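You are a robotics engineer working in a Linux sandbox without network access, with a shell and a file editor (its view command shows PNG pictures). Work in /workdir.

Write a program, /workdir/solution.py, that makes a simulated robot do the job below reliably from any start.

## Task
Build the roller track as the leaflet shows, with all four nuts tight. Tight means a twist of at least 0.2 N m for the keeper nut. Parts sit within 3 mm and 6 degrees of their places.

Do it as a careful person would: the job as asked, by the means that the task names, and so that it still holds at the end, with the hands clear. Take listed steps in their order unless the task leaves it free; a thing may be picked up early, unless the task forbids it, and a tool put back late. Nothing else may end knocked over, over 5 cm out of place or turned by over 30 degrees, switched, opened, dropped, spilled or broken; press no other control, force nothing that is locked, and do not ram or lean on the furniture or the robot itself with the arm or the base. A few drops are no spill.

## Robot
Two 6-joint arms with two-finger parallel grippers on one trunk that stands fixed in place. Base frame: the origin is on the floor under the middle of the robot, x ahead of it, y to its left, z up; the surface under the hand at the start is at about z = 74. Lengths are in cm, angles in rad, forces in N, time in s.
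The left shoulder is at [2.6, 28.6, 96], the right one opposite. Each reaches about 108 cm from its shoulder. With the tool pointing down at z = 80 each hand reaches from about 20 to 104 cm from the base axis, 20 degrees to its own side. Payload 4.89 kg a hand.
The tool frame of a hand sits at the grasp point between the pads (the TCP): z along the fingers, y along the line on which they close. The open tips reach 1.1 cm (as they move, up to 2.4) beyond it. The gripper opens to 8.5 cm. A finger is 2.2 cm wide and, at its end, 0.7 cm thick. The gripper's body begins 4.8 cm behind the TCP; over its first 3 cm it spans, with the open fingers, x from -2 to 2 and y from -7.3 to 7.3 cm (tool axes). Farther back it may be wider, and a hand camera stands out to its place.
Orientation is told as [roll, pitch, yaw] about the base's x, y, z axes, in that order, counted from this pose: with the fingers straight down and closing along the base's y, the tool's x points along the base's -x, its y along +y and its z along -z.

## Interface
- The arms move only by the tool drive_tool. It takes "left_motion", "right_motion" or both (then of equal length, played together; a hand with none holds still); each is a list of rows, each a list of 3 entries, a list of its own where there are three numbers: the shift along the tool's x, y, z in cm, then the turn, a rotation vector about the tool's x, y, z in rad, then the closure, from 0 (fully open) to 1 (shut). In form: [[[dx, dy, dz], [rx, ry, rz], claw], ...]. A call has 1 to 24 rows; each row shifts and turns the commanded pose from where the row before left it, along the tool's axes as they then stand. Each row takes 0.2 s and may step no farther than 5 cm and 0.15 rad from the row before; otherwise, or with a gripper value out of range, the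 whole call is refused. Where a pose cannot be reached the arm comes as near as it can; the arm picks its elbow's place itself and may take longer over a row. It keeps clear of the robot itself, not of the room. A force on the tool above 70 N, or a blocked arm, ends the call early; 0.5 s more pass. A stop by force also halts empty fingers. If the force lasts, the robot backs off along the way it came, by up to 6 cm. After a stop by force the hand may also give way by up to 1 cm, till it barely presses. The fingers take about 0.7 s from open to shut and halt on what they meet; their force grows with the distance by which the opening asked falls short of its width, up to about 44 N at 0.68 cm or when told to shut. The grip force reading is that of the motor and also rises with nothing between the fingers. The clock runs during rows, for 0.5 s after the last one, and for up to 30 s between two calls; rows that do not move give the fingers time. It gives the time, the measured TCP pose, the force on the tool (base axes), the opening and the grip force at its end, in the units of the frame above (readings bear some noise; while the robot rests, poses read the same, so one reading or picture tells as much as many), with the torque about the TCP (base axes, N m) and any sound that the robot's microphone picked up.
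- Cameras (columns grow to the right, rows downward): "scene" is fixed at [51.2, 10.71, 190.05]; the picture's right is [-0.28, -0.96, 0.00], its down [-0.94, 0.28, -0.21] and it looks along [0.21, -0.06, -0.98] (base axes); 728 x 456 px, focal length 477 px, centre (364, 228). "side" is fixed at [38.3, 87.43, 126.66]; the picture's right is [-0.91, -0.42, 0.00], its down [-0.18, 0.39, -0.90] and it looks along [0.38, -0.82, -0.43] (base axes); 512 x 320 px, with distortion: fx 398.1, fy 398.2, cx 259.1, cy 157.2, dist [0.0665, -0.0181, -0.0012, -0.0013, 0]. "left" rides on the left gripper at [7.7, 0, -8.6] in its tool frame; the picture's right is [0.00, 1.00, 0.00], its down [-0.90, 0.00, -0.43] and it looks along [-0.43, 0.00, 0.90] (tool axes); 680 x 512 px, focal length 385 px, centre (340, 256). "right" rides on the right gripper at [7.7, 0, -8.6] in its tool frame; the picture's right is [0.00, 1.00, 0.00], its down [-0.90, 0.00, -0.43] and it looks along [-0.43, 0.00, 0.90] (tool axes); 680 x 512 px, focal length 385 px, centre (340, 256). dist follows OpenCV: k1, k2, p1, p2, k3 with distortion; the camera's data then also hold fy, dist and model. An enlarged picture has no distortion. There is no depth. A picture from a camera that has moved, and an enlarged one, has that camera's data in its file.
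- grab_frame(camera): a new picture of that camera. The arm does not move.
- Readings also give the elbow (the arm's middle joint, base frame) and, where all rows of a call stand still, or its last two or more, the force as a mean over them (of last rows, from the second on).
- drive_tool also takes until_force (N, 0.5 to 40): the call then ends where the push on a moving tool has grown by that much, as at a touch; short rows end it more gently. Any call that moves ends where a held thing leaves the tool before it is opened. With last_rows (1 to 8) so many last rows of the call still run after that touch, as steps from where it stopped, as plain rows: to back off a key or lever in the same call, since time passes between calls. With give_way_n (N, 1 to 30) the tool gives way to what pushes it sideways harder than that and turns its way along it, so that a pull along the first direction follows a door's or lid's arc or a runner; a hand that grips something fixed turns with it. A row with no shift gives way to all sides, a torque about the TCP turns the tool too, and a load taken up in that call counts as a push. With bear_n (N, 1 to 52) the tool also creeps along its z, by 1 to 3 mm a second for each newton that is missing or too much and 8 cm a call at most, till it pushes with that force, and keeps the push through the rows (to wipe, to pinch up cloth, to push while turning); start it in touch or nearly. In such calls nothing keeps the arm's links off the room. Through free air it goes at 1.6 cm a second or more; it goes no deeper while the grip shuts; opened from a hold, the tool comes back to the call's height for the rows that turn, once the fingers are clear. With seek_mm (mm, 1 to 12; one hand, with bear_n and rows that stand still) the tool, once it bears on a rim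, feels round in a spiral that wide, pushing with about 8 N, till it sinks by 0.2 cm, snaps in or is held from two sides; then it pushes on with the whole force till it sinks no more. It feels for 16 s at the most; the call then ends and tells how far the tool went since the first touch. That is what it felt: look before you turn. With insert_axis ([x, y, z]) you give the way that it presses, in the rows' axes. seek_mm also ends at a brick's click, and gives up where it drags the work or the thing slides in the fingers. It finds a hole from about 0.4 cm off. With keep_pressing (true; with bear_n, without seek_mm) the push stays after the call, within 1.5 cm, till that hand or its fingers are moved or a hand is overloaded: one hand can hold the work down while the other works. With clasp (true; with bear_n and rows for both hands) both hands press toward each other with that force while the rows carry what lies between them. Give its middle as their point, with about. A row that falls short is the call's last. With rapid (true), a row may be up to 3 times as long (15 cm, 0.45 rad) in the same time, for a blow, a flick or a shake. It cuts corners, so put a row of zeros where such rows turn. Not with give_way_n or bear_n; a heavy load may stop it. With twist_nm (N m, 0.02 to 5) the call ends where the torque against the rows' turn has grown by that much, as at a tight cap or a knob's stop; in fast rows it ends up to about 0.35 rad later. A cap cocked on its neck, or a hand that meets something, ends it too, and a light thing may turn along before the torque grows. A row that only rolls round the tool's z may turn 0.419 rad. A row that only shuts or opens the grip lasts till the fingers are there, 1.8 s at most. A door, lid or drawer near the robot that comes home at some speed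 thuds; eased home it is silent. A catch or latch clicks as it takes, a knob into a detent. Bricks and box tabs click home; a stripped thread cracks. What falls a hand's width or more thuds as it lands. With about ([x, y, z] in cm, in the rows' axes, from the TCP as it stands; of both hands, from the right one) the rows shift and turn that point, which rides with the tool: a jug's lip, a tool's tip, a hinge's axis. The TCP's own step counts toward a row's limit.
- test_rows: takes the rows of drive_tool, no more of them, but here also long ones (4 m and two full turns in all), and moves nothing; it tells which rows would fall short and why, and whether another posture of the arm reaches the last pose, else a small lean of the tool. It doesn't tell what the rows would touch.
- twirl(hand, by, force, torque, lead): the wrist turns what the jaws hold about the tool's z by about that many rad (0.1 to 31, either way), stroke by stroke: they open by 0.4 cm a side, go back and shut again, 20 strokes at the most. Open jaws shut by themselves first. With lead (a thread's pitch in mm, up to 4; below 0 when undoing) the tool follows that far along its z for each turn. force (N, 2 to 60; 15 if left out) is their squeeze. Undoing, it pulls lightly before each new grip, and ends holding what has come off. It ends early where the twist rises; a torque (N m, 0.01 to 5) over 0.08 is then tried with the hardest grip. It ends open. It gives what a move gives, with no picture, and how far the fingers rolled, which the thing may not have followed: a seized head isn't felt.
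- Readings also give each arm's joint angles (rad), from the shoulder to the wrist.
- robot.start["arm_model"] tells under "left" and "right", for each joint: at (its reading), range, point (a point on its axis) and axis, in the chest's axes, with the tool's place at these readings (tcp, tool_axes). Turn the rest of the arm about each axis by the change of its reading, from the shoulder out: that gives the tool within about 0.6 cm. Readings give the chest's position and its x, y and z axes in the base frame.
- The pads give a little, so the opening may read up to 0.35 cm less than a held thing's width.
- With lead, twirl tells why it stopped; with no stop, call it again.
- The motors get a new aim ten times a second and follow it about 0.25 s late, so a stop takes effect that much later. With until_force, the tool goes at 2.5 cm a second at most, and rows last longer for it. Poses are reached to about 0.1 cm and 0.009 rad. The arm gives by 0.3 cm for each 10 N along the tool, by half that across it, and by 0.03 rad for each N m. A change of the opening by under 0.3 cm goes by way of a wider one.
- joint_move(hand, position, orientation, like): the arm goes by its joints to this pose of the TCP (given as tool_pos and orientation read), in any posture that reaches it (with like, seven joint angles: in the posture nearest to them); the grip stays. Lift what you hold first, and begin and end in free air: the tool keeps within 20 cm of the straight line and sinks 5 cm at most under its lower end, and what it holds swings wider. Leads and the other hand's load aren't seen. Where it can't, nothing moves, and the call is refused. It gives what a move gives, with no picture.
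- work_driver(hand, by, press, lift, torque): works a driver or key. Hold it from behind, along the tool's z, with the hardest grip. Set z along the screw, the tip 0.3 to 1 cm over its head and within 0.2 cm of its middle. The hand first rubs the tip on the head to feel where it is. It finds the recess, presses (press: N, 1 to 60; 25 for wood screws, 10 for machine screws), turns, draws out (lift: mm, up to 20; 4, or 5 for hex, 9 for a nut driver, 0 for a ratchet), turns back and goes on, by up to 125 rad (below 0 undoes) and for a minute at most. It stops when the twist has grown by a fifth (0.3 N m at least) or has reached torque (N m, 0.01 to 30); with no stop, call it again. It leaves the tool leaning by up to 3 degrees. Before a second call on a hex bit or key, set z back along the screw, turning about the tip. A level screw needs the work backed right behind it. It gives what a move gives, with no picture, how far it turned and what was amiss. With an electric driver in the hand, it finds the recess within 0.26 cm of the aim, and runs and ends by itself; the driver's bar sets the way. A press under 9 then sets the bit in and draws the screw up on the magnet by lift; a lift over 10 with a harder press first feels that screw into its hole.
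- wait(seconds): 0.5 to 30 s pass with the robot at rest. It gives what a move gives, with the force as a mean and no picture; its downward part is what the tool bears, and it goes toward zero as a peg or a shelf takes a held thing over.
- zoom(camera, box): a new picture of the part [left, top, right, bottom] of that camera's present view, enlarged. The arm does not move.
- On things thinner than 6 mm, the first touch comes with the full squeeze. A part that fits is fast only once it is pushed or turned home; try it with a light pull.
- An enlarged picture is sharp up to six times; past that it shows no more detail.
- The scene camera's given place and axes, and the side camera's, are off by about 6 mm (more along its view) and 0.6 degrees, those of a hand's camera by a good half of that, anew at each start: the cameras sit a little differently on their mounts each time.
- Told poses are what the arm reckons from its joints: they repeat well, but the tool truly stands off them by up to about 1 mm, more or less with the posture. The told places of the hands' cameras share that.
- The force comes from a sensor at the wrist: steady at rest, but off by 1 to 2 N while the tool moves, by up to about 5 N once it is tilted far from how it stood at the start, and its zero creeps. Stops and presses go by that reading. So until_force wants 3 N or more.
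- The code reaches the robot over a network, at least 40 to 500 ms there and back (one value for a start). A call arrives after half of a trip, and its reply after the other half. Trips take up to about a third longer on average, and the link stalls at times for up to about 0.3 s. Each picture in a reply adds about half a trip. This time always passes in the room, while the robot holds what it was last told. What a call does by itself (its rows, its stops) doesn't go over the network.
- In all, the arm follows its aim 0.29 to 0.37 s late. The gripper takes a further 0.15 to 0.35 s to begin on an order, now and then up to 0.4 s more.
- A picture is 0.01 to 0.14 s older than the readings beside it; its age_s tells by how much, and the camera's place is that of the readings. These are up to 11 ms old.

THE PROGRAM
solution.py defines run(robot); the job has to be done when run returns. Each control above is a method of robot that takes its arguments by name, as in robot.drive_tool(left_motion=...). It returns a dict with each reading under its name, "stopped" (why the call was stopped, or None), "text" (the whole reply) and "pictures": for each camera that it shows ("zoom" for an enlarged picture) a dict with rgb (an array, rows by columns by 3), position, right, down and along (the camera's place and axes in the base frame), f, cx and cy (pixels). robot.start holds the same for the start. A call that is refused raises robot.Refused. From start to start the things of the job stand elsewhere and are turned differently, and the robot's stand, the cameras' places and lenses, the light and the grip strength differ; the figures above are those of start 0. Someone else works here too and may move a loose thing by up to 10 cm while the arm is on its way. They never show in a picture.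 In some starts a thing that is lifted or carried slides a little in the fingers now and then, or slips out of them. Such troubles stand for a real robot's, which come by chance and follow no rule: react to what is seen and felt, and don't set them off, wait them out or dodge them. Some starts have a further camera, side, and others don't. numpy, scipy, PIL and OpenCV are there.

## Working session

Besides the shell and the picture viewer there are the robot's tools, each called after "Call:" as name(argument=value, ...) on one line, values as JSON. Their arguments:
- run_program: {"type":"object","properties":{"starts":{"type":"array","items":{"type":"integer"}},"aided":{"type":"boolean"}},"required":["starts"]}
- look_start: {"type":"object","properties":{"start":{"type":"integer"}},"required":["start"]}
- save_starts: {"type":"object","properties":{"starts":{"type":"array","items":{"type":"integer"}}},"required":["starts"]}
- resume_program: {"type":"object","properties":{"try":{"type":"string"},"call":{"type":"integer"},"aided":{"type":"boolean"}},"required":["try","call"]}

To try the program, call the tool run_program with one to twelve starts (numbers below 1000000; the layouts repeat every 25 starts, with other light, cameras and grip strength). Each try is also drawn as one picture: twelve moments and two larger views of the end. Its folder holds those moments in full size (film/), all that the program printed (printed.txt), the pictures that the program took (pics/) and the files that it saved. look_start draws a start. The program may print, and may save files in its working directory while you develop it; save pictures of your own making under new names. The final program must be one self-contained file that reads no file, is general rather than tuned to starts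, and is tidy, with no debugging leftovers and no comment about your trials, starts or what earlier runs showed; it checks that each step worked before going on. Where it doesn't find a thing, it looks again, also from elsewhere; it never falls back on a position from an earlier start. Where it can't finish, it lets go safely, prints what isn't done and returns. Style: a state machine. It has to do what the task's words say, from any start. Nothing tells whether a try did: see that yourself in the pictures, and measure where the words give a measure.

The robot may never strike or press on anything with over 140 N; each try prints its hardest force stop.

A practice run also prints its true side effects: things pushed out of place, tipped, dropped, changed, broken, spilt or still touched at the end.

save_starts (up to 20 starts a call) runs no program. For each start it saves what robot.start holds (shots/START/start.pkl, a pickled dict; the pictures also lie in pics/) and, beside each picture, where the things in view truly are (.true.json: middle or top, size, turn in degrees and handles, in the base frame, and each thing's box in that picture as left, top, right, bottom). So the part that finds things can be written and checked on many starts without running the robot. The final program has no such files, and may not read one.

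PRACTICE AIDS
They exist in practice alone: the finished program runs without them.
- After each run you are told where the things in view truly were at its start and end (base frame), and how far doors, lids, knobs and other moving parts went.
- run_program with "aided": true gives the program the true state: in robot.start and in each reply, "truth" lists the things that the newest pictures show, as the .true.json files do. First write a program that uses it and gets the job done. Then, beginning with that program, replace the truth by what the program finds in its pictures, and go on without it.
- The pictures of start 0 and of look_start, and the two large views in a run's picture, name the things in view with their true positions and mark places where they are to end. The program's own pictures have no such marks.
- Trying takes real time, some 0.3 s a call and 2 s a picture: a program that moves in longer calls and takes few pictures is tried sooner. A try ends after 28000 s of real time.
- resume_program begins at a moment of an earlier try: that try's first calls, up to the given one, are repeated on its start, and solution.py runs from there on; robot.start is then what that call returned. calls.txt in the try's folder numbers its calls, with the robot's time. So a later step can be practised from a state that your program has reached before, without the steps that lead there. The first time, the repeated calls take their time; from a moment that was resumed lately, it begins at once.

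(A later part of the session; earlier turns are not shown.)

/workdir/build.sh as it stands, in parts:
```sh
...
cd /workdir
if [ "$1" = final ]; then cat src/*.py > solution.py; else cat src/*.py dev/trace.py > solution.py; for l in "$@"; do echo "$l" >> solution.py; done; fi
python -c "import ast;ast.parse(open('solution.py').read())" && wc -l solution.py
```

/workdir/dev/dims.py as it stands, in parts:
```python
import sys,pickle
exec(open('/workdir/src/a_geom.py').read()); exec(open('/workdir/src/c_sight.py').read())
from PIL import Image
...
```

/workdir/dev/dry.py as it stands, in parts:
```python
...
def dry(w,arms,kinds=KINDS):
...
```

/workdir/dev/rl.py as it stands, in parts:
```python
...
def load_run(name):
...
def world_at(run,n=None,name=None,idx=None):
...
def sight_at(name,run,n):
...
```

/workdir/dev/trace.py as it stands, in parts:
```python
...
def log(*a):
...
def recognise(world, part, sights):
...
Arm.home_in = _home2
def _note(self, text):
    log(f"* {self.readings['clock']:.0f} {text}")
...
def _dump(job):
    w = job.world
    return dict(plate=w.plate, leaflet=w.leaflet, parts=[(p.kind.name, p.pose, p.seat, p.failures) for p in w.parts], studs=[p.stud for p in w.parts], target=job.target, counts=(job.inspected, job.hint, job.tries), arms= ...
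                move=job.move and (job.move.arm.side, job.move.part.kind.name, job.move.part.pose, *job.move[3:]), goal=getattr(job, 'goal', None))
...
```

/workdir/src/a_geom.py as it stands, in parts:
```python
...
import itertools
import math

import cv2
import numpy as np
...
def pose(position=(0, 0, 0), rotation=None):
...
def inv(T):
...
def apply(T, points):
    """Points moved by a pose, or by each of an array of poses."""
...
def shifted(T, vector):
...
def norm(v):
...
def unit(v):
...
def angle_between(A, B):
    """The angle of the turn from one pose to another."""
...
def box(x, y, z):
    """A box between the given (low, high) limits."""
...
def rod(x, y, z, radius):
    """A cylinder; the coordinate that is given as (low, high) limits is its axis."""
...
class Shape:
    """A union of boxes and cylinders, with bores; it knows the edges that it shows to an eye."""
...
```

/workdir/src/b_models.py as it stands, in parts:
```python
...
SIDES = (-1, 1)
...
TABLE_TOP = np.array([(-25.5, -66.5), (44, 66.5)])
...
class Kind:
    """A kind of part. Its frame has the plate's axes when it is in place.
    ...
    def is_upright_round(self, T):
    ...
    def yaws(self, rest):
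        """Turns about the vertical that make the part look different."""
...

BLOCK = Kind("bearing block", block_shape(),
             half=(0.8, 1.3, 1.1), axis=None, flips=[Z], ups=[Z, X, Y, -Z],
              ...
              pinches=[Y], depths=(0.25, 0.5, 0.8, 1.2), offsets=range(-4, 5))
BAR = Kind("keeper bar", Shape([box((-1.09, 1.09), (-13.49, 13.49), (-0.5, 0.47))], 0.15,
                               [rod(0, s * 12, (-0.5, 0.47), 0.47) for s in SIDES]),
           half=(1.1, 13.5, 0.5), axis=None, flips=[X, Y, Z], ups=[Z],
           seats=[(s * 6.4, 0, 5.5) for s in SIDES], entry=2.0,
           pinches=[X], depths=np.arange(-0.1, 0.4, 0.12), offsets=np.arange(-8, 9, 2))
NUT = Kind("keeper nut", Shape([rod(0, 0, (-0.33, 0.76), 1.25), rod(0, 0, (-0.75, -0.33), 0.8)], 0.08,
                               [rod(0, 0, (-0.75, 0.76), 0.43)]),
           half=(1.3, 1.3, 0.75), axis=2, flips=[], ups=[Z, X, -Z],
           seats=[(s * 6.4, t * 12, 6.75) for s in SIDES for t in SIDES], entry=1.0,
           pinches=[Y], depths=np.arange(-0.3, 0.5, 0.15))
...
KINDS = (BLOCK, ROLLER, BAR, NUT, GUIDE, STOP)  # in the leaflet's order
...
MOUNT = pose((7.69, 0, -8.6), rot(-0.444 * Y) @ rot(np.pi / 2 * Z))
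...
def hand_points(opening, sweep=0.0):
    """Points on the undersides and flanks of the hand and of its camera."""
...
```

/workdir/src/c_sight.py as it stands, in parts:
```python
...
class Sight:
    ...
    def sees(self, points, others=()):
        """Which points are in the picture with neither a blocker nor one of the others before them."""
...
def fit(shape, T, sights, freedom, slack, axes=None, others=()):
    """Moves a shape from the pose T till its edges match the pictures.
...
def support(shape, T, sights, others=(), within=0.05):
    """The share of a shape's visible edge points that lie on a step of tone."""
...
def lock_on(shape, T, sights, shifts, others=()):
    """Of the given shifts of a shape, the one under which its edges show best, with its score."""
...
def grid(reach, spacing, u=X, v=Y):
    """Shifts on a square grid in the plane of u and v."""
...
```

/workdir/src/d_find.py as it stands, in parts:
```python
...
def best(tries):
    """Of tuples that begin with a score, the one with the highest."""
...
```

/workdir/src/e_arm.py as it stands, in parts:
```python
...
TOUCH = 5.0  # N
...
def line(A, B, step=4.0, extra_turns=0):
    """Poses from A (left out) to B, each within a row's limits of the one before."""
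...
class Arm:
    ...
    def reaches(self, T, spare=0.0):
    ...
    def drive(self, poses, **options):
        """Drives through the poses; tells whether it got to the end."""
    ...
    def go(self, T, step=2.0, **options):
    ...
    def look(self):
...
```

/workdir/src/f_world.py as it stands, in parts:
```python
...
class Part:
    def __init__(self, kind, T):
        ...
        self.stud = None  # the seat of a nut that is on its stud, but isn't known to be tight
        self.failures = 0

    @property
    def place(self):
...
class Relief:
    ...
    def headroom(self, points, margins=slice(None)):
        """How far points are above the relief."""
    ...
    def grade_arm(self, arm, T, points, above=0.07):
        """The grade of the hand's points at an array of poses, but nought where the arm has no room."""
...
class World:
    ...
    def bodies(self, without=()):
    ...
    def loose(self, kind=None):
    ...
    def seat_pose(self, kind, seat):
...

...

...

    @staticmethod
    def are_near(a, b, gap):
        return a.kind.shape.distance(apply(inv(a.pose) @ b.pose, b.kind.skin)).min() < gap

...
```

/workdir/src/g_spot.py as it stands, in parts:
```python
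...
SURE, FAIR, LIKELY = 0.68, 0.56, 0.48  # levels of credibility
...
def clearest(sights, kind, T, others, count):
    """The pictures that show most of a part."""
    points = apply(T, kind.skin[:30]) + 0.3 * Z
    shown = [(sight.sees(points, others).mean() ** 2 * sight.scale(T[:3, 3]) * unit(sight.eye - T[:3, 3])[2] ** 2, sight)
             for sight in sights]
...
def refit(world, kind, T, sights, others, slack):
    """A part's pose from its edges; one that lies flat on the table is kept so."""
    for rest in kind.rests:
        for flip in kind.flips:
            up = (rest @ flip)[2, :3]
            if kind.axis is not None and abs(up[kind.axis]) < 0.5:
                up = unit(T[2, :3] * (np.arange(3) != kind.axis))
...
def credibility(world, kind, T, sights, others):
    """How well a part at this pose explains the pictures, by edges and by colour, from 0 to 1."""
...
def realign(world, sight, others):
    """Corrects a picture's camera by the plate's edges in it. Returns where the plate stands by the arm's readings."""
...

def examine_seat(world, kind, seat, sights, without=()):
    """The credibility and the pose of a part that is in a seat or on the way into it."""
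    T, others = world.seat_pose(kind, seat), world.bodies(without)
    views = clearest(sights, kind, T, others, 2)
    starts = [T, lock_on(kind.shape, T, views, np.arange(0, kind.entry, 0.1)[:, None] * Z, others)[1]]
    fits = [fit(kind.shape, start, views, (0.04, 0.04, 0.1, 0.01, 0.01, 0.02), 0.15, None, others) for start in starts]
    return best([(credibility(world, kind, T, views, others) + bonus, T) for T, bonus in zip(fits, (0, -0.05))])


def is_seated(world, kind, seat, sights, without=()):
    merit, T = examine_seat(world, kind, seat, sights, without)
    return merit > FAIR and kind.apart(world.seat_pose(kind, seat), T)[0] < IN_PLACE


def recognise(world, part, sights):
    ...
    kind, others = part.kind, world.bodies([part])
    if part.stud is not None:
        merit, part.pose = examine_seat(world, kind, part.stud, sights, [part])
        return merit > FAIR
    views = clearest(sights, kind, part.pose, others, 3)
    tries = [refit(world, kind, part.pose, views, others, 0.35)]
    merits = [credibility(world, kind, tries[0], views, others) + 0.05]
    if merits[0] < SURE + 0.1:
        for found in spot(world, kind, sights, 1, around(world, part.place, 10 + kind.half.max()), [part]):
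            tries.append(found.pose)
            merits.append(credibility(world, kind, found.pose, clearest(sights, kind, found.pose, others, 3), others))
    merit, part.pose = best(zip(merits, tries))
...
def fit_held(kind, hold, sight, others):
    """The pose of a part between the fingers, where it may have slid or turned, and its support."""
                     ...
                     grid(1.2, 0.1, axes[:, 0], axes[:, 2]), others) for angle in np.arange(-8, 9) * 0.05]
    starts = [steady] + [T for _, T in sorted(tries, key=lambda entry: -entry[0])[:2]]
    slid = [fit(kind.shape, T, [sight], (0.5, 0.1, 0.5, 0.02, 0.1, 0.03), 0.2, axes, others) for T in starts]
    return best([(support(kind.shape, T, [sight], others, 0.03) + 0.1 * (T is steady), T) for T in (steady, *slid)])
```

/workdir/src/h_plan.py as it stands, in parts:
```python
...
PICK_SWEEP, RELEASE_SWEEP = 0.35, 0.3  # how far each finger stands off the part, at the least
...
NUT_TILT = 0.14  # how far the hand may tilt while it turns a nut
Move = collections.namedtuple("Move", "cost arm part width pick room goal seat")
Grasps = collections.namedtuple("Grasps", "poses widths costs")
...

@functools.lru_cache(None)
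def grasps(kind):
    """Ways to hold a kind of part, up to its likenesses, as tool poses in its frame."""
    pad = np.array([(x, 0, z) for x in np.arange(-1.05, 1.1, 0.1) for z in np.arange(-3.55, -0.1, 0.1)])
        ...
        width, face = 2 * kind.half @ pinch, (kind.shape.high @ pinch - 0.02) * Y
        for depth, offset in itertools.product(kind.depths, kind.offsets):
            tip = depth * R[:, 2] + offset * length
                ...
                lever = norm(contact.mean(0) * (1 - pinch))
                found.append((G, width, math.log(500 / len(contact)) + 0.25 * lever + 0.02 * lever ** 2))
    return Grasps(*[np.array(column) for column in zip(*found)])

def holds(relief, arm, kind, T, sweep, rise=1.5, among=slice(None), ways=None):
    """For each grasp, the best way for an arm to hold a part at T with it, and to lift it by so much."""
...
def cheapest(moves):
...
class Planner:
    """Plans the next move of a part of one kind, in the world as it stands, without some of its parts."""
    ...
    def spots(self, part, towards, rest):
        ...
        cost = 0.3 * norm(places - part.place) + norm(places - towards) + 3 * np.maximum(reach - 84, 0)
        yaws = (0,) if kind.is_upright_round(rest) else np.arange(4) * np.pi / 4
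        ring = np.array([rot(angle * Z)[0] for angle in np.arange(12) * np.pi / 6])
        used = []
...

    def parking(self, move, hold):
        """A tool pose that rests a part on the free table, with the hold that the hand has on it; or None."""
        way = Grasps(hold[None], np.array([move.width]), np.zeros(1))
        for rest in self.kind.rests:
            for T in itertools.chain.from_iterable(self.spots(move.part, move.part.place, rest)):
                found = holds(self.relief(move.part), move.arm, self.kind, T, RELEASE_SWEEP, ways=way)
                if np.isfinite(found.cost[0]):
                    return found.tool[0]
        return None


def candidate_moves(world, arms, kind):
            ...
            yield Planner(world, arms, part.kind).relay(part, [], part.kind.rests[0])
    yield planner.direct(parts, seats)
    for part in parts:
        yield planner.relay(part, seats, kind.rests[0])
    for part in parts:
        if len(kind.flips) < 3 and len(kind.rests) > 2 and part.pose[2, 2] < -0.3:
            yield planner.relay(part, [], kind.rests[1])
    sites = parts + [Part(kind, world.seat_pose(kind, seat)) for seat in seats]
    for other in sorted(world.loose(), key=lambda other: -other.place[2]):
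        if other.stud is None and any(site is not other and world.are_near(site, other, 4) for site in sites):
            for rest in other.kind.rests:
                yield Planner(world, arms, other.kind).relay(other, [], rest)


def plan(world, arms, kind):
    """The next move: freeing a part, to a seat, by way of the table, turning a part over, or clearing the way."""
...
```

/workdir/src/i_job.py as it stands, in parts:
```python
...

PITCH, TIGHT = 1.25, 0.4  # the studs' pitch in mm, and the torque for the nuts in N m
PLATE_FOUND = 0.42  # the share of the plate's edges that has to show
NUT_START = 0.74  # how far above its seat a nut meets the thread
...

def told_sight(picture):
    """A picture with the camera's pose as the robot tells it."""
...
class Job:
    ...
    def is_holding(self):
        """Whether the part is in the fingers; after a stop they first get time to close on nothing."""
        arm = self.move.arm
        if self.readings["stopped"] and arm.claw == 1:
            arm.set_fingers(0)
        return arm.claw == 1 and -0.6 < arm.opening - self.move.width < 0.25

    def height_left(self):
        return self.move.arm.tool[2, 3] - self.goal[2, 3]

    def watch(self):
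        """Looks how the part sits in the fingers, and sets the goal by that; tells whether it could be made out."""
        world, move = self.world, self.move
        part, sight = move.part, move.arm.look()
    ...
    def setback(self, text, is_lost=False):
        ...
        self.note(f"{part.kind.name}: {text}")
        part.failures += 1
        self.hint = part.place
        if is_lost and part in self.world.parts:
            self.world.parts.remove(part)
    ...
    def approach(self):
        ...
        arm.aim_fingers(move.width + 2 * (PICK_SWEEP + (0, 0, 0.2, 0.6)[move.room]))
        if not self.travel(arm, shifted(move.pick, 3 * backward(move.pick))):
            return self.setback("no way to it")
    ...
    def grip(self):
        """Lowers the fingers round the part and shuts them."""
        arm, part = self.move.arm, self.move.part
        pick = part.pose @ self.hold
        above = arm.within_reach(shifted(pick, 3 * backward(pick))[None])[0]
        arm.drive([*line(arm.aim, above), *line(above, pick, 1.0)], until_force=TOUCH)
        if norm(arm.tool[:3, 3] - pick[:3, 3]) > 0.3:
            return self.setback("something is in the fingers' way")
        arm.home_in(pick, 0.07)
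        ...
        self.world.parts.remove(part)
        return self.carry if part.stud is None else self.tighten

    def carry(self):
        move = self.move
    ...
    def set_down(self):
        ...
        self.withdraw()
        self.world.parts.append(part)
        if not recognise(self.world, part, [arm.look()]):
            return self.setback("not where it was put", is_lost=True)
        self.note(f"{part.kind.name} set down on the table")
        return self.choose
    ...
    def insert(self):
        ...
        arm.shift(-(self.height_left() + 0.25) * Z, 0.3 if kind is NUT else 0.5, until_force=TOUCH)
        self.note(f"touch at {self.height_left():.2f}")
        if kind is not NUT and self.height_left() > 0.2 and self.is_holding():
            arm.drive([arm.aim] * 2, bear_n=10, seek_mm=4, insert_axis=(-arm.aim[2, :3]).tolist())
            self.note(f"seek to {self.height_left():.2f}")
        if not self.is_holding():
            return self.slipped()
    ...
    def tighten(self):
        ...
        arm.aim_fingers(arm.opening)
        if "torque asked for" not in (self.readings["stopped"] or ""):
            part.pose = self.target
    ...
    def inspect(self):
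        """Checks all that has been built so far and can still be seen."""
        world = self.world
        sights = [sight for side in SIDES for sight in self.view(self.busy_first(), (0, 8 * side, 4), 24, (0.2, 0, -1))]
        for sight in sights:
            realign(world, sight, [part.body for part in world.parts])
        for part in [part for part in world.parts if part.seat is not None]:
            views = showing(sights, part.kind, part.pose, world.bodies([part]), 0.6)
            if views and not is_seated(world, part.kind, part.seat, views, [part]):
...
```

```bash
cd /workdir; cp -r src /tmp/src_009; python - <<'E'
import re
def sub(f,a,b,n=1):
    s=open(f).read(); assert s.count(a)==n,(f,a,s.count(a)); open(f,'w').write(s.replace(a,b))
sub('src/a_geom.py','import math\n','import math\nimport re\n')
# models
sub('src/b_models.py','''BLOCK = Kind("bearing block"''','''def bar_shape():
    """A flat bar with a hole at each end. Its long edges count for little, as they look alike all along."""
    shape = Shape([box((-1.09, 1.09), (-13.49, 13.49), (-0.5, 0.47))], 0.07,
                  [rod(x, y, (-0.5, 0.47), 0.47) for x, y, _ in BAR_HOLES])
    keep = (abs(shape.tangents[:, 1]) < 1) | (np.arange(len(shape.points)) % 10 == 0)
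    shape.points, shape.tangents = shape.points[keep], shape.tangents[keep]
    return shape


BAR_HOLES = np.array([(0, s * 12, 0) for s in SIDES])
BAR_ENDS = (-12, -10, -8, 8, 10, 12)  # where a bar may be gripped to slide it, but not to lift it
BLOCK = Kind("bearing block"''')
sub('src/b_models.py','''BAR = Kind("keeper bar", Shape([box((-1.09, 1.09), (-13.49, 13.49), (-0.5, 0.47))], 0.15,
                               [rod(0, s * 12, (-0.5, 0.47), 0.47) for s in SIDES]),
''','''BAR = Kind("keeper bar", bar_shape(),
''')
sub('src/b_models.py','offsets=np.arange(-8, 9, 2))','offsets=(-6, -4, -2, 0, 2, 3, 4, 5, 6))')
# spotting
sub('src/g_spot.py','''    """The pictures that show most of a part."""
    points = apply(T, kind.skin[:30]) + 0.3 * Z
''','''    """The pictures that show most of a part; of a bar they have to show a hole."""
    points = apply(T, kind.skin[:30]) + 0.3 * Z
    if kind is BAR:
        sights = [sight for sight in sights if sight.sees(apply(T, BAR_HOLES) + 0.6 * Z, others).any()]
''')
s=open('src/g_spot.py').read()
a=s.index('def examine_seat'); b=s.index('def is_seated')
s=s[:a]+'''def examine_seat(world, kind, seat, sights, without=()):
    """The credibility and the pose of a part that is in a seat, or clearly caught on the way into it."""
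    seated, others = world.seat_pose(kind, seat), world.bodies(without)
    views = clearest(sights, kind, seated, others, 2)
    tries = []
    for rise in np.arange(0, kind.entry, 0.45):
        T = fit(kind.shape, shifted(seated, rise * Z), views, (0.05, 0.05, 0.03, 3e-3, 3e-3, 0.015), 0.15, None, others)
        merit = credibility(world, kind, T, views, others)
        tries.append((merit - 0.15 * (rise > 0), merit, T))
    return best(tries)[1:]


'''+s[b:]
a=s.index('    starts = [steady] + ')
s=s[:a]+'''    starts = [steady] + [T for _, T in sorted(tries, key=lambda entry: -entry[0])[:2]]
    slid = [fit(kind.shape, T, [sight], (0.5, 0.1, 0.5, 0.02, 0.1, 0.03), 0.2, axes, others) for T in starts]
    fits = [(support(kind.shape, T, [sight], others, 0.03), T) for T in (steady, *slid)]
    return max(fits, key=lambda entry: entry[0] + 0.1 * (entry[1] is steady) - 0.7 * angle_between(entry[1], expected))
'''
open('src/g_spot.py','w').write(s)
E
cat > dev/u5.py <<'E'
from rl import *
res=[];held=[]
for name in sorted(os.path.basename(d) for d in glob.glob('/workdir/runs/009_*')):
    run=load_run(name); cnt=0
    for e in run['events']:
        if e[2]!='keeper bar': continue
        n=e[1]; tr=run['truths'].get(n) or []
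        tr=tr.get('things',[]) if isinstance(tr,dict) else tr
        tr=[t for t in tr if t['name']=='keeper bar' and norm(np.array(t['centre'])-e[3][:3,3])<3]
        i=max(i for i,x in enumerate(run['states']) if x[0]<n)
        if not tr or run['states'][i][1] not in ('approach','line_up','set_down') : continue
        w,_,d=world_at(run,idx=i)
        if sum(p.seat is not None for p in w.parts)>10: continue
        s=sight_at(name,run,n)
        for p in list(w.parts):
            if p.kind is BAR and norm(p.place-e[3][:3,3])<3: w.parts.remove(p)
        o=w.bodies(); c=np.array(tr[0]['centre'])
        if e[0]=='rec':
            T=e[3]; T=shifted(T,T[:3,1]*((c-T[:3,3])@T[:3,1])); row=[]
            for k in (0,0.3,-0.3,2,-2,5,-5):
                S=shifted(T,k*T[:3,1]); v=clearest([s],BAR,S,o,3); F=refit(w,BAR,S,v,o,0.35)
                row.append((credibility(w,BAR,F,v,o),(F[:3,3]-c)@T[:3,1]))
            print(name[4:],n,'rec',' '.join(f'{a:.2f}/{b:+.2f}' for a,b in row))
        elif abs(d['hold'][1,3]-4.5)<1:
            row=[]; E=e[4]; E=shifted(E,E[:3,1]*((c-E[:3,3])@E[:3,1]))
            for k in (0,0.4,-0.4,1):
                m,F=fit_held(BAR,inv(shifted(E,k*E[:3,1]))@s.tool,s,o); row.append((m,(F[:3,3]-c)@E[:3,1],F[2,3]-c[2]))
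            print(name[4:],n,'held',' '.join(f'{a:.2f}/{b:+.2f}/{z:+.2f}' for a,b,z in row))
E
cd dev; OPENBLAS_NUM_THREADS=1 timeout 500 python u5.py
```

```text
start25 212 rec 0.78/-0.06 0.89/+0.13 0.80/-0.06 0.63/+1.84 0.35/-2.01 0.48/+4.93 0.31/-4.38
start25 218 held 0.92/-0.02/-0.03 0.94/-0.03/-0.04 0.94/-0.03/-0.04 0.93/-0.03/-0.04
start25 220 held 0.91/-0.05/+0.05 0.91/-0.05/+0.05 0.92/-0.05/+0.05 0.92/-0.05/+0.05
start25 228 rec 0.86/+0.02 0.74/+0.26 0.58/-0.24 0.45/+1.94 0.38/-1.90 0.48/+5.67 0.29/-3.55
start25 241 rec 0.97/+0.04 0.94/+0.03 0.94/+0.01 0.58/+2.01 0.55/-1.97 0.56/+5.42 0.41/-4.63
start25 246 held 0.94/+0.03/-0.08 0.93/+0.04/-0.10 0.94/+0.03/-0.08 0.94/+0.03/-0.09
start25 248 held 0.87/+0.03/-0.16 0.92/+0.02/-0.18 0.94/+0.02/-0.17 0.93/+0.02/-0.18
start27 37 rec 0.93/+0.22 0.93/+0.22 0.79/+0.09 0.58/+1.93 0.50/-1.70 0.45/+5.33 0.28/-4.83
start27 48 rec 0.96/-0.07 0.96/-0.06 0.96/-0.06 0.60/+1.78 0.41/-1.97 0.48/+5.42 0.28/-5.29
start27 241 rec 0.78/-0.16 0.67/+0.07 0.79/-0.16 0.44/+1.78 0.57/-1.88 0.43/+6.06 0.49/-5.07
start27 247 held 0.91/-0.09/-0.19 0.90/+0.31/-0.19 0.90/-0.49/-0.20 0.90/+0.91/-0.19
start27 250 held 0.93/+0.04/-0.31 0.93/+1.07/-0.35 0.93/+0.33/-0.31 0.93/+1.72/-0.36
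start27 256 rec 0.56/-0.12 0.86/+0.54 0.61/-0.52 0.50/+2.22 0.59/-1.50 0.29/+5.06 0.48/-5.14
start27 259 rec 0.71/+0.27 0.86/-0.33 0.51/-0.46 0.54/+2.11 0.42/-2.00 0.47/+5.21 0.35/-5.25
start27 261 rec 0.72/+0.31 0.85/-0.33 0.55/-0.46 0.55/+2.09 0.37/-2.04 0.58/+5.50 0.45/-5.16
start27 282 rec 0.92/+0.01 0.93/+0.01 0.93/+0.01 0.55/+1.95 0.47/-1.91 0.38/+5.95 0.37/-5.14
start28 38 rec 0.98/-0.07 0.98/-0.07 0.98/-0.07 0.61/+1.81 0.46/-1.90 0.44/+5.47 0.28/-4.99
start28 49 rec 0.98/+0.01 0.98/+0.01 0.98/+0.01 0.60/+1.92 0.45/-1.82 0.44/+5.66 0.28/-5.00
start28 216 rec 0.98/+0.07 0.98/+0.07 0.98/+0.07 0.42/+2.00 0.60/-1.71 0.32/+4.65 0.47/-5.47
start28 232 rec 0.98/-0.01 0.84/+0.10 0.98/-0.01 0.52/+1.92 0.48/-1.83 0.39/+5.85 0.37/-5.00
start29 40 rec 0.86/+0.14 0.88/+0.14 0.88/+0.13 0.57/+1.82 0.46/-1.80 0.41/+6.10 0.26/-5.16
start36 212 rec 0.78/-0.02 0.89/+0.13 0.78/-0.02 0.61/+1.87 0.40/-1.92 0.47/+4.72 0.29/-4.58
start36 216 held 0.88/-0.07/-0.02 0.88/-0.06/-0.18 0.88/-0.06/-0.18 0.88/-0.06/-0.18
start36 218 held 0.83/-0.00/-0.01 0.83/-0.00/-0.01 0.84/-0.00/-0.01 0.82/+0.00/-0.17
start36 230 rec 0.84/-0.21 0.83/-0.21 0.82/-0.21 0.42/+1.71 0.51/-1.94 0.34/+5.00 0.36/-6.04
start36 244 rec 0.87/-0.17 0.88/-0.17 0.87/-0.17 0.45/+1.76 0.52/-2.05 0.37/+5.13 0.37/-5.69
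start36 248 held 0.76/-0.00/-0.08 0.75/+0.40/-0.07 0.86/+0.78/-0.18 0.88/+1.00/-0.16
start36 250 held 0.83/+0.00/-0.06 0.80/+0.40/-0.06 0.83/+0.77/-0.05 0.88/+1.28/-0.08
start37 226 rec 0.98/+0.15 0.98/+0.15 0.98/+0.15 0.39/+1.95 0.62/-1.77 0.32/+4.87 0.47/-5.74
start37 243 rec 0.90/-0.02 0.93/-0.02 0.91/-0.02 0.51/+1.89 0.49/-1.95 0.39/+5.57 0.38/-5.00
start39 195 rec 0.92/+0.05 0.72/+0.21 0.93/+0.05 0.61/+1.98 0.33/-1.89 0.48/+5.73 0.38/-5.05
start39 209 rec 0.63/-0.43 0.78/+0.74 0.65/-0.43 0.59/+1.63 0.54/-2.02 0.44/+5.43 0.42/-5.08
start39 213 rec 0.70/+0.06 0.92/-0.55 0.69/-0.93 0.58/+2.32 0.73/-2.07 0.44/+5.24 0.47/-4.94
start39 215 rec 0.67/-0.73 0.76/+0.61 0.63/-0.36 0.59/+1.57 0.60/-1.89 0.46/+5.10 0.40/-5.05
start39 219 held 0.89/-0.09/-0.21 0.89/+0.60/-0.19 0.82/-0.39/-0.19 0.89/+0.50/-0.19
start39 221 held 0.93/-0.01/-0.16 0.91/+0.39/-0.16 0.89/-0.41/-0.16 0.89/+0.99/-0.16
start39 228 held 0.92/-0.38/-0.10 0.94/-0.02/-0.07 0.90/-0.39/-0.13 0.94/+0.68/-0.00
start39 230 held 0.90/+0.01/-0.05 0.92/+0.41/-0.05 0.86/-0.39/-0.05 0.86/+1.01/-0.04
start39 236 held 0.91/+0.02/-0.18 0.93/+0.69/-0.13 0.91/-0.38/-0.21 0.89/+1.01/-0.10
start39 238 held 0.89/-0.02/-0.18 0.88/+0.38/-0.18 0.86/-0.42/-0.18 0.86/+0.98/-0.18
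start39 247 held 0.97/-0.14/-0.15 0.97/-0.05/-0.13 0.97/-0.06/-0.13 0.96/+0.14/-0.10
start39 253 rec 0.98/-0.01 0.98/-0.02 0.96/-0.08 0.59/+1.76 0.55/-1.84 0.47/+5.07 0.31/-4.85
start39 255 rec 0.95/+0.02 0.95/+0.02 0.95/+0.02 0.62/+1.84 0.36/-1.81 0.47/+5.55 0.24/-4.95
start39 259 held 0.81/+0.00/-0.05 0.80/+0.40/-0.05 0.67/-0.40/-0.06 0.84/+1.00/-0.05
start39 261 held 0.88/+0.00/-0.09 0.91/+0.40/-0.09 0.69/-0.40/-0.09 0.86/+1.00/-0.08
start39 268 held 0.93/+0.34/+0.13 0.93/+0.40/+0.12 0.77/-0.69/+0.01 0.93/+1.00/+0.15
start39 270 held 0.91/-0.00/+0.09 0.93/+0.40/+0.09 0.75/-0.49/+0.09 0.93/+1.00/+0.09
start39 279 held 0.88/-0.00/-0.02 0.94/+0.33/+0.03 0.78/-0.33/-0.04 0.94/+0.82/+0.06
start39 281 held 0.90/+0.03/-0.05 0.88/+0.43/-0.05 0.75/-0.37/-0.05 0.92/+1.03/-0.04
start39 298 rec 0.98/-0.02 0.55/+0.33 0.98/-0.02 0.51/+1.90 0.00/-2.00 0.40/+4.81 0.58/-5.31
start39 300 rec 0.97/+0.02 0.61/+0.35 0.80/-0.14 0.51/+1.88 0.66/-2.00 0.43/+4.65 0.47/-4.87
start42 195 rec 0.99/-0.02 0.99/-0.01 0.99/-0.02 0.38/+1.93 0.55/-1.95 0.44/+5.07 0.50/-5.02
start42 212 rec 0.98/+0.02 0.98/+0.02 0.70/-0.13 0.35/+1.97 0.53/-1.91 0.32/+4.88 0.51/-4.94
start43 230 rec 0.93/-0.05 0.92/-0.05 0.98/-0.05 0.62/+1.72 0.45/-2.00 0.48/+5.56 0.38/-4.61
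start43 237 held 0.93/-0.05/-0.03 0.94/-0.05/-0.03 0.43/-0.30/-0.03 0.93/-0.06/-0.03
start43 239 held 0.91/-0.01/+0.05 0.90/-0.00/+0.06 0.91/-0.00/+0.06 0.91/-0.00/+0.07
start43 250 rec 0.95/-0.10 0.90/-0.09 0.93/-0.09 0.48/+1.84 0.55/-1.84 0.37/+5.00 0.39/-5.91
start43 256 held 0.89/+0.44/-0.11 0.91/+0.40/-0.04 0.89/+0.57/-0.13 0.93/+1.00/-0.04
start43 258 held 0.93/+1.07/-0.06 0.91/+0.40/-0.07 0.86/+0.57/-0.08 0.89/+1.00/-0.07
start44 188 rec 0.97/+0.00 0.97/+0.00 0.98/+0.00 0.40/+1.95 0.57/-1.89 0.43/+5.02 0.47/-4.92
start44 202 rec 0.95/-0.07 0.95/-0.07 0.94/-0.07 0.47/+1.86 0.54/-2.01 0.37/+5.05 0.41/-5.51
start44 207 held 0.80/-0.00/-0.17 0.86/+0.40/-0.18 0.91/+0.67/-0.26 0.93/+1.40/-0.29
start44 209 held 0.89/+1.17/-0.18 0.89/+0.40/-0.15 0.91/+0.76/-0.13 0.89/+1.00/-0.16
```

```bash
cd /workdir; python - <<'E'
def sub(f,a,b,n=1):
    s=open(f).read(); assert s.count(a)==n,(f,a,s.count(a)); open(f,'w').write(s.replace(a,b))
sub('src/g_spot.py','''    fits = [(support(kind.shape, T, [sight], others, 0.03), T) for T in (steady, *slid)]
    return max(fits, key=lambda entry: entry[0] + 0.1 * (entry[1] is steady) - 0.7 * angle_between(entry[1], expected))
''','''    fits = []
    for T in (steady, *slid):
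        shown = support(kind.shape, T, [sight], others, 0.03)
        doubt = 0.1 * (T is not steady) + 0.7 * angle_between(T, expected) + 0.2 * abs((T - expected)[:3, 3] @ axes[:, 0])
        fits.append((shown - doubt, shown, T))
    return best(fits)[1:]
''')
sub('src/g_spot.py','''    """A part's pose from its edges; one that lies flat on the table is kept so."""
''','''    """A part's pose from its edges; one that lies flat on the table is kept so."""
    if kind is BAR:
        T = fit(kind.shape, T, sights, (1, 1, 0.02, 1e-3, 1e-3, 0.2), slack, None, others)
        T = lock_on(kind.shape, T, sights, np.arange(-2.5, 2.5, 0.1)[:, None] * T[:3, 1], others)[1]
''')
E
cd dev; sed -i 's/elif abs(d\[.hold.\]\[1,3\]-4.5)<1:/elif abs(abs(d["hold"][1,3])-4.5)<1:/' u5.py; OPENBLAS_NUM_THREADS=1 timeout 500 python u5.py | awk 'NR%2==0' | cut -c1-110
```

```text
start25 218 held 0.92/-0.02/-0.03 0.94/-0.03/-0.04 0.94/-0.03/-0.04 0.71/+1.00/-0.03
start25 228 rec 0.86/+0.02 0.86/+0.02 0.87/+0.02 0.86/+0.02 0.86/+0.02 0.44/+4.02 0.45/-1.37
start25 246 held 0.94/+0.03/-0.08 0.93/+0.04/-0.10 0.94/+0.03/-0.08 0.94/+0.03/-0.09
start27 37 rec 0.80/+0.09 0.93/+0.21 0.92/+0.22 0.92/+0.21 0.86/+0.09 0.46/+7.08 0.36/-2.77
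start27 241 rec 0.79/-0.16 0.80/-0.16 0.79/-0.16 0.78/-0.16 0.78/-0.16 0.38/+5.44 0.45/-4.02
start27 250 held 0.93/+0.04/-0.31 0.93/+0.44/-0.28 0.93/-0.35/-0.29 0.93/+1.04/-0.32
start27 259 rec 0.85/-0.32 0.85/-0.32 0.86/-0.32 0.86/-0.32 0.86/-0.32 0.56/+2.27 0.35/-4.87
start27 266 held 0.91/+0.02/-0.11 0.90/+0.43/-0.10 0.91/-0.36/-0.16 0.91/+1.03/-0.07
start27 282 rec 0.93/+0.01 0.93/+0.01 0.92/+0.01 0.93/+0.01 0.92/+0.01 0.54/+1.94 0.44/-7.01
start27 291 held 0.86/+0.00/-0.13 0.83/-0.24/-0.13 0.81/-0.40/-0.12 0.88/-0.19/-0.08
start28 49 rec 0.98/+0.01 0.98/+0.01 0.98/+0.01 0.98/+0.01 0.98/+0.01 0.46/+4.41 0.30/-3.30
start28 221 held 0.95/+0.03/-0.01 0.96/+0.02/-0.02 0.96/+0.02/-0.01 0.96/+0.02/-0.02
start28 232 rec 0.98/-0.01 0.98/-0.01 0.98/-0.01 0.98/-0.01 0.84/+0.10 0.40/+5.54 0.41/-2.41
start28 240 held 0.93/-0.02/-0.04 0.93/+0.08/+0.07 0.88/-0.18/-0.07 0.91/+0.18/-0.03
start36 212 rec 0.78/-0.02 0.78/-0.02 0.78/-0.02 0.91/+0.13 0.78/-0.02 0.61/+1.89 0.40/-3.92
start36 218 held 0.83/-0.00/-0.01 0.83/-0.00/-0.01 0.84/-0.00/-0.01 0.60/+0.94/-0.01
start36 244 rec 0.90/-0.17 0.88/-0.17 0.90/-0.17 0.90/-0.17 0.90/-0.18 0.35/+2.95 0.41/-2.95
start36 250 held 0.83/+0.00/-0.06 0.80/+0.40/-0.06 0.63/-0.40/-0.05 0.76/+1.00/-0.06
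start37 231 held 0.65/-0.09/-0.15 0.77/+0.23/-0.17 0.81/+0.18/-0.07 0.82/+0.18/+0.27
start37 243 rec 0.92/-0.02 0.93/-0.03 0.92/-0.03 0.92/-0.02 0.92/-0.02 0.38/+7.87 0.40/-2.60
start37 249 held 0.90/+0.00/-0.06 0.90/+0.40/-0.07 0.90/-0.40/-0.07 0.66/+1.00/-0.06
start39 209 rec 0.93/-0.70 0.94/-0.73 0.95/-0.74 0.95/-0.74 0.95/-0.73 0.56/+2.46 0.45/-3.41
start39 215 rec 0.89/+0.46 0.87/+0.51 0.89/+0.49 0.91/+0.45 0.77/-0.82 0.59/+2.37 0.47/-3.22
start39 221 held 0.93/-0.01/-0.16 0.91/+0.39/-0.16 0.89/-0.41/-0.16 0.89/+0.99/-0.16
start39 230 held 0.90/+0.01/-0.05 0.92/+0.41/-0.05 0.86/-0.39/-0.05 0.86/+1.01/-0.04
start39 238 held 0.89/-0.02/-0.18 0.88/+0.38/-0.18 0.86/-0.42/-0.18 0.86/+0.98/-0.18
start39 253 rec 0.98/-0.01 0.95/+0.01 0.96/-0.08 0.95/+0.01 0.96/-0.08 0.52/+4.11 0.27/-4.56
start39 259 held 0.81/+0.00/-0.05 0.80/+0.40/-0.05 0.67/-0.40/-0.06 0.84/+1.00/-0.05
start39 268 held 0.91/+0.00/+0.08 0.93/+0.40/+0.12 0.77/-0.69/+0.01 0.93/+1.00/+0.15
start39 279 held 0.88/-0.00/-0.02 0.94/+0.33/+0.03 0.78/-0.33/-0.04 0.94/+1.00/+0.09
start39 298 rec 0.98/-0.02 0.98/-0.02 0.98/-0.02 0.98/-0.02 0.00/-4.50 0.58/+3.13 0.77/-4.39
start39 304 held 0.78/+0.00/+0.22 0.84/+0.03/+0.03 0.84/+0.03/+0.03 0.85/+0.03/+0.10
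start42 195 rec 0.99/-0.02 0.99/-0.02 0.99/-0.02 0.99/-0.02 0.99/-0.02 0.35/+3.16 0.58/-2.97
start42 201 held 0.93/-0.04/-0.05 0.94/-0.02/-0.06 0.95/-0.05/-0.06 0.48/+1.01/-0.05
start42 217 held 0.83/+0.03/-0.17 0.87/+0.03/-0.17 0.86/+0.03/-0.21 0.86/+0.03/-0.29
start43 230 rec 0.92/-0.05 0.92/-0.05 0.92/-0.05 0.92/-0.05 0.92/-0.05 0.47/+5.92 0.40/-2.08
start43 239 held 0.91/-0.01/+0.05 0.90/-0.00/+0.06 0.91/-0.00/+0.06 0.64/+0.93/+0.04
start43 256 held 0.76/+0.00/-0.04 0.91/+0.40/-0.04 0.64/-0.40/-0.04 0.93/+1.00/-0.04
start44 188 rec 0.97/+0.00 0.97/+0.00 0.97/+0.00 0.97/+0.00 0.97/+0.00 0.35/+2.92 0.52/-3.45
start44 194 held 0.93/+0.00/-0.09 0.94/+0.00/-0.20 0.90/-0.00/-0.13 0.87/-0.00/-0.15
start44 207 held 0.80/-0.00/-0.17 0.86/+0.40/-0.18 0.63/-0.40/-0.17 0.91/+1.00/-0.30
```

```bash
cd /workdir; python - <<'E'
def sub(f,a,b,n=1):
    s=open(f).read(); assert s.count(a)==n,(f,a,s.count(a)); open(f,'w').write(s.replace(a,b))
sub('src/g_spot.py','+ 0.2 * abs((T - expected)','+ 0.1 * abs((T - expected)')
f='src/h_plan.py'
sub(f,'''Move = collections.namedtuple("Move", "cost arm part width pick room goal seat")''',
'''Move = collections.namedtuple("Move", "cost arm part width pick room goal seat is_slide", defaults=[False])''')
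sub(f,'''@functools.lru_cache(None)
def grasps(kind):
''','''def is_in_close_view(points):
    """Which points in the tool's frame the hand's camera sees from about straight on."""
    local = apply(inv(MOUNT), points)
    return abs(local[:, 1] / local[:, 2] + 0.35) < 0.18


@functools.lru_cache(None)
def grasps(kind, offsets=None):
''')
sub(f,'itertools.product(kind.depths, kind.offsets):','itertools.product(kind.depths, offsets or kind.offsets):')
sub(f,'''                found.append((G, width, math.log(500 / len(contact)) + 0.25 * lever + 0.02 * lever ** 2))
''','''                is_blind = kind is BAR and not is_in_close_view(apply(inv(G), BAR_HOLES)).any()
                found.append((G, width, math.log(500 / len(contact)) + 0.25 * lever + 0.02 * lever ** 2 + 2.5 * is_blind))
''')
sub(f,'''        yaws = (0,) if kind.is_upright_round(rest) else np.arange(4) * np.pi / 4
''','''        yaws = np.arange(0, kind.yaws(rest).max() + 0.01, np.pi / 4)
''')
sub(f,'''    def parking(self, move, hold):
        """A tool pose that rests a part on the free table, with the hold that the hand has on it; or None."""
        way = Grasps(hold[None], np.array([move.width]), np.zeros(1))
        for rest in self.kind.rests:
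            for T in itertools.chain.from_iterable(self.spots(move.part, move.part.place, rest)):
                found = holds(self.relief(move.part), move.arm, self.kind, T, RELEASE_SWEEP, ways=way)
                if np.isfinite(found.cost[0]):
                    return found.tool[0]
        return None
''','''    def slide(self, part):
        """A move that draws a bar over the table by one end, to where it can be lifted."""
        relief, ends = self.relief(part), grasps(BAR, BAR_ENDS)
        core = apply(part.pose, BAR.skin[:300] * (0.6, 0.97, 0))
        picks = [(arm, holds(relief, arm, BAR, part.pose, PICK_SWEEP, 0.5, ways=ends)) for arm in self.arms]
        picks = sorted([(found.cost[k] + ends.costs[k], arm, found.tool[k], found.room[k]) for arm, found in picks
                        for k in np.flatnonzero(np.isfinite(found.cost))], key=lambda pick: pick[0])
        moves = []
        for shift in sorted(grid(24, 3.0, *unit(part.pose[:3, :2].T * (1, 1, 0))), key=norm):
            path = np.linspace(0, 1, 2 + int(2 * norm(shift)))[:, None] * shift
            if len(moves) > 8 or not picks or relief.headroom(core + path[1:, None], 0).min() < 0:
                continue
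            later = min((holds(relief, arm, BAR, shifted(part.pose, shift), PICK_SWEEP).cost + self.grasps.costs).min()
                        for arm in self.arms)
            for cost, arm, tool, room in picks[:60 * np.isfinite(later)]:
                tools = shifted(np.array([tool] * len(path)), path)
                if arm.reaches(tools).all() and relief.grade_arm(arm, tools, hand_points(ends.widths[0], PICK_SWEEP)).all():
                    moves.append(Move(cost + later + 0.1 * norm(shift), arm, part, ends.widths[0], tool, room, tools[-1], None, True))
                    break
        return cheapest(moves)

    def parking(self, move, hold):
        """A tool pose that has a part on or just over the free table, with the hold that the hand has on it."""
        way = Grasps(hold[None], np.array([move.width]), np.zeros(1))
        for gap, rest in itertools.product((0.2, 0.6, 1.2), self.kind.rests):
            for T in itertools.chain.from_iterable(self.spots(move.part, move.part.place, rest)):
                found = holds(self.relief(move.part), move.arm, self.kind, shifted(T, gap * Z), RELEASE_SWEEP, ways=way)
                if np.isfinite(found.cost[0]):
                    return found.tool[0]
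        return None
''')
s=open(f).read(); a=s.index('    yield planner.direct(parts, seats)\n'); b=s.index('def plan(')
s=s[:a]+'''    yield planner.direct(parts, seats)
    for rest, part in itertools.product(kind.rests, parts):
        yield planner.relay(part, seats, rest)
    sites = parts + [Part(kind, world.seat_pose(kind, seat)) for seat in seats]
    for other in sorted(world.loose(), key=lambda other: (other.shifts, other not in parts, -other.place[2])):
        if other.stud is None and any(world.are_near(site, other, 4) for site in sites):
            planner = Planner(world, arms, other.kind)
            for rest in other.kind.rests:
                yield planner.relay(other, [], rest)
            if other.kind is BAR:
                yield planner.slide(other)


'''+s[b:]
open(f,'w').write(s)
sub('src/f_world.py','''        self.failures = 0
''','''        self.failures = 0
        self.shifts = 0  # how often it has been moved without getting to a seat
''')
sub('src/f_world.py','''    @staticmethod
    def are_near''','''    def is_locked(self, part):
        """Whether a part that is in place is screwed on, or has a later one on it."""
        later = [other for other in self.parts if KINDS.index(other.kind) > KINDS.index(part.kind)]
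        return part.kind is NUT or any((other.seat, other.stud) != (None, None) and self.are_near(part, other, 0.4)
                                       for other in later)

    @staticmethod
    def are_near''')
f='src/i_job.py'
sub(f,'''PITCH, TIGHT = 1.25, 0.4  # the studs' pitch in mm, and the torque for the nuts in N m
''','''PITCH = 1.25  # mm
TIGHT, TIGHT_ENOUGH = 0.35, 0.26  # N m: the torque for the nuts, and the least that will do if the fingers slip
''')
sub(f,'''def told_sight''','''def torque_reached(report):
    """The torque that the report of a twirl tells of."""
    slipped_at = re.search(r"at about ([\\d.]+) N m", report)
    return TIGHT if "torque asked for" in report else float(slipped_at[1]) if slipped_at else 0.0


def told_sight''')
sub(f,'''        if "torque asked for" not in (self.readings["stopped"] or ""):''','''        if torque_reached(self.readings["stopped"] or "") < TIGHT_ENOUGH:''')
sub(f,'''        self.note(f"touch at {self.height_left():.2f}")
''','')
sub(f,'''            self.note(f"seek to {self.height_left():.2f}")
''','')
sub(f,'''        if not self.travel(arm, shifted(move.pick, 3 * backward(move.pick))):''','''        if not self.travel(arm, shifted(move.pick, (8 if part.kind is BAR else 3) * backward(move.pick))):''')
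sub(f,'''        return self.carry if part.stud is None else self.tighten

''','''        if part.stud is not None:
            return self.tighten
        return self.slide if self.move.is_slide else self.carry

    def slide(self):
        """Draws the part over the table."""
        self.move.arm.go(self.target @ self.hold, 1.0, until_force=3 * TOUCH)
        return self.let_go

''')
sub(f,'''        arm, part = self.move.arm, self.move.part
        self.watch()
        arm.drive([*line(arm.aim, shifted(self.goal, 3 * Z)), *line(shifted(self.goal, 3 * Z), shifted(self.goal, -0.8 * Z), 0.5)],
                  until_force=TOUCH)
        if not self.is_holding():
''','''        arm = self.move.arm
        self.watch()
        above, below = shifted(self.goal, 3 * Z), shifted(self.goal, -1.5 * Z)
        arm.drive([*line(arm.aim, above), *line(above, below, 0.5)], until_force=TOUCH)
        return self.let_go

    def let_go(self):
        """Leaves the part on the table, and looks how it lies."""
        arm, part = self.move.arm, self.move.part
        if not self.is_holding():
''')
sub(f,'''        self.world.parts.append(part)
        if not recognise(self.world, part, [arm.look()]):
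''','''        self.world.parts.append(part)
        part.shifts += 1
        if not recognise(self.world, part, [arm.look()]):
''')
sub(f,'''        part.failures += 1
        self.hint = part.place
''','''        part.failures += 1
        self.hint, self.inspected = part.place, max(self.inspected - is_lost, 0)
''')
sub(f,'''        """Checks all that has been built so far and can still be seen."""
        world = self.world
        sights = [sight for side in SIDES for sight in self.view(self.busy_first(), (0, 8 * side, 4), 24, (0.2, 0, -1))]
        for sight in sights:
            realign(world, sight, [part.body for part in world.parts])
        for part in [part for part in world.parts if part.seat is not None]:
''','''        """Checks the parts that have been built in and could have been knocked out again."""
        world = self.world
        parts = [part for part in world.parts if part.seat is not None and not world.is_locked(part)]
        sights = [sight for side in SIDES[:2 * len(parts)]
                  for sight in self.view(self.busy_first(), (0, 9 * side, 4), 25, (0.2, 0, -1))]
        for sight in sights:
            realign(world, sight, [part.body for part in world.parts])
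        for part in parts:
''')
sub('src/g_spot.py','''def is_seated(world, kind, seat, sights, without=()):
    merit, T = examine_seat(world, kind, seat, sights, without)
    return merit > FAIR''','''def is_seated(world, kind, seat, sights, without=()):
    merit, T = examine_seat(world, kind, seat, sights, without)
    return merit > LIKELY''')
sub('dev/trace.py','''def _note(self''','''_ins = Job.insert
def insert(self):
    r = _ins(self); log(f'    inserted, left {self.height_left():.2f}'); return r
Job.insert = insert
def _note(self''')
sub('dev/trace.py',"counts=(job.inspected, job.hint, job.tries)","counts=(job.inspected, job.hint, job.tries), shifts=[p.shifts for p in w.parts]")
E
cat dev/dry.py
```

```text
from rl import *
L=pickle.load(open('/workdir/dev/layouts.pkl','rb'))
PLATES={n:pose((85,round(P[1,3]/5)*5,74)) if abs(rotvec(P)[2])<0.2 else pose((64.5,-55,74),rot(-np.pi/4*Z)) for n,(P,_,_) in L.items()}
for n,v in pickle.load(open('/workdir/dev/calib.pkl','rb')).items(): PLATES[n]=shifted(v[0],(74-v[0][2,3])*Z)
def tpose(t):
    k=KIND[t['name']]; yaw=math.radians(t['yaw'])+(0 if k is STOP else np.pi/2)
    return k,pose(t['centre'],rot(yaw*Z))
POOL=collections.defaultdict(list)
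for n,(P,_,ts) in L.items():
    for t in ts:
        k,T=tpose(t); POOL[k].append(inv(PLATES[n])@T)
def make(n,seed=None):
    w=World(); w.plate=PLATES[n]; w.leaflet=w.plate@inv(L[n][0])@L[n][1]
    r=dict(shot(n)); arms=[Arm(None,r,'right'),Arm(None,r,'left')]
    choose_homes(w,arms); rng=np.random.default_rng(seed or 0)
    if seed is None:
        for t in L[n][2]:
            k,T=tpose(t)
            if k is ROLLER and abs(T[2,3]-75.9)>0.05: T=w.relief().lay(k,T)
            w.parts.append(Part(k,T))
    for k in (BAR,ROLLER,STOP,GUIDE,BLOCK,NUT):
        while w.missing(k)>0:
            T=POOL[k][rng.integers(len(POOL[k]))]
            T=w.plate@shifted(T@turn(rng.normal()*(0.15 if k is BAR else 1)*Z),np.r_[rng.normal(size=2)*2,0]); T[2,3]=74+k.half[2]
            if norm(T[:2,3])>101: continue
            loc=apply(inv(w.plate)@T,k.skin)
            if loc[:,0].min()<-25: continue
            if w.relief().headroom(apply(T,k.skin)*(1,1,0)+74*Z,2).min()<-0.05: continue
            if any(w.are_near(Part(k,T),p,2.5) for p in w.parts if norm(p.place-T[:3,3])<25): continue
            w.parts.append(Part(k,T))
    for a in arms: a.aim=a.home; a.readings[a.side+'_opening']=4
    return w,arms
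def dry(w,arms,kinds=KINDS):
    out=[]; worst=0
    for kind in kinds:
        n=0
        while w.free_seats(kind):
            t0=time.time(); n+=1
            m=plan(w,arms,kind) if w.loose(kind) and n<16 else None
            worst=max(worst,time.time()-t0)
            if m is None: out.append(f'NO PLAN {kind.name} {w.free_seats(kind)} {[apply(inv(w.plate),p.place).round() for p in w.loose(kind)]}'); break
            G=inv(m.part.pose)@m.pick; a=m.arm
            a.aim_fingers(m.width+1.9)
            r=route(w,a,shifted(m.pick,3*backward(m.pick)))
            a.aim=m.pick; a.claw=1; w.parts.remove(m.part)
            r2=route(w,a,m.goal,apply(inv(G),m.part.kind.shape.corners[::3]))
            m.part.pose=m.goal@inv(G); m.part.seat=m.seat; w.parts.append(m.part)
            a.aim=shifted(m.goal,2.5*Z); r3=route(w,a,a.aim); a.aim=r3[-1] if r3 else a.aim; r4=route(w,a,a.home)
            bad=''.join(str(i) for i,x in enumerate((r,r2,r3,r4)) if x is None)
            if m.seat is None or bad or m.room<2 or m.cost>6 or (kind is NUT and tiltdeg(m.goal)>3):
                out.append(f"{m.part.kind.name.split()[1][:3]}>{m.seat}{a.side[0]} c{m.cost:.1f} t{tiltdeg(m.pick)}/{tiltdeg(m.goal)} r{m.room}"+(f' NOROUTE{bad}' if bad else ''))
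    return out+[f'{worst:.0f}s']
if __name__=='__main__':
    for arg in sys.argv[1:]:
        n,*seed=map(int,arg.split(':'))
        w,arms=make(n,*seed); print(arg,' | '.join(dry(w,arms)),flush=True)
    import resource; print('MB',resource.getrusage(resource.RUSAGE_SELF).ru_maxrss//1000)
```

```bash
cd /workdir; python - <<'E'
def sub(f,a,b,n=1):
    s=open(f).read(); assert s.count(a)==n,(f,a,s.count(a)); open(f,'w').write(s.replace(a,b))
sub('src/i_job.py','''        sights = [sight for side in SIDES[:2 * len(parts)]
                  for sight''','''        sights = [sight for side in SIDES if parts
                  for sight''')
sub('src/h_plan.py','''            if len(moves) > 8 or not picks or relief.headroom(core + path[1:, None], 0).min() < 0:
                continue
''','''            is_off_table = apply(relief.back, core + shift)[:, 0].min() < TABLE_TOP[0, 0]
            if len(moves) > 8 or not picks or is_off_table or relief.headroom(core + path[1:, None], 0).min() < 0:
                continue
''')
sub('dev/dry.py','''m.part.kind.name.split()[1][:3]}>{m.seat}''','''m.part.kind.name.split()[1][:3]}>{'SLIDE' if m.is_slide else m.seat}''')
sub('dev/dry.py','''if m.seat is None or bad or m.room<2 or m.cost>6 or''','''m.part.shifts+=m.seat is None
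            if m.seat is None or bad or m.room<2 or m.cost>7 or''')
E
cd dev; export OPENBLAS_NUM_THREADS=1; (timeout 550 python dry.py 0 1 2 3 4 5 6 7 8 9 > /tmp/d1.txt 2>&1 &); timeout 550 python dry.py 10 11 12 13 14 15 16 17 18 19 > /tmp/d2.txt 2>&1; sleep 20; cat /tmp/d1.txt /tmp/d2.txt
```

```text
0 bar>Noner c8.3 t23/23 r1 | 3s
1 nut>Noner c7.1 t15/15 r2 | 3s
2 bar>Noner c3.5 t0/0 r2 | nut>2r c3.7 t5/5 r3 | nut>Noner c5.8 t15/15 r3 | nut>Noner c6.0 t15/15 r2 | 2s
3 bar>Noner c2.6 t0/0 r3 | nut>Noner c6.3 t15/15 r2 | nut>Noner c5.8 t15/15 r3 | 2s
4 bar>Noner c2.7 t0/0 r3 | nut>2r c3.7 t5/5 r3 | nut>Noner c5.7 t15/15 r3 | 2s
5 nut>Noner c6.6 t15/15 r2 | 2s
6 nut>Noner c6.2 t8/8 r3 | 2s
7 nut>Noner c6.4 t15/15 r3 | 4s
8 2s
9 nut>Noner c6.1 t15/15 r3 | 2s
MB 129
10 nut>Noner c6.0 t15/15 r2 | 2s
11 rol>Nonel c2.7 t0/0 r1 | nut>Noner c5.9 t15/15 r3 | nut>Noner c6.4 t15/15 r2 | 4s
12 rol>Nonel c2.7 t0/0 r2 | nut>Noner c6.3 t15/15 r2 | nut>Noner c5.8 t15/15 r3 | 4s
13 nut>Noner c7.2 t23/23 r3 | 2s
14 bar>0r c5.8 t8/8 r1 | nut>1r c3.6 t5/5 r3 | nut>0r c3.5 t5/5 r3 | nut>2r c4.0 t8/8 r3 | nut>Noner c9.4 t23/23 r3 | nut>3l c4.5 t8/8 r3 | 3s
15 bar>Nonel c2.8 t0/0 r3 | nut>Noner c6.8 t23/23 r3 | nut>Noner c5.7 t15/15 r3 | 2s
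16 nut>Noner c4.7 t0/0 r3 | 3s
17 blo>1r c5.5 t23/23 r1 | nut>3l c4.6 t8/8 r3 | nut>0r c4.0 t8/8 r3 | 5s
18 blo>4l c6.3 t23/23 r1 | rol>Nonel c2.8 t0/0 r2 | 5s
19 nut>Noner c7.2 t8/8 r3 | nut>3l c4.5 t8/8 r3 | 2s
MB 132
```

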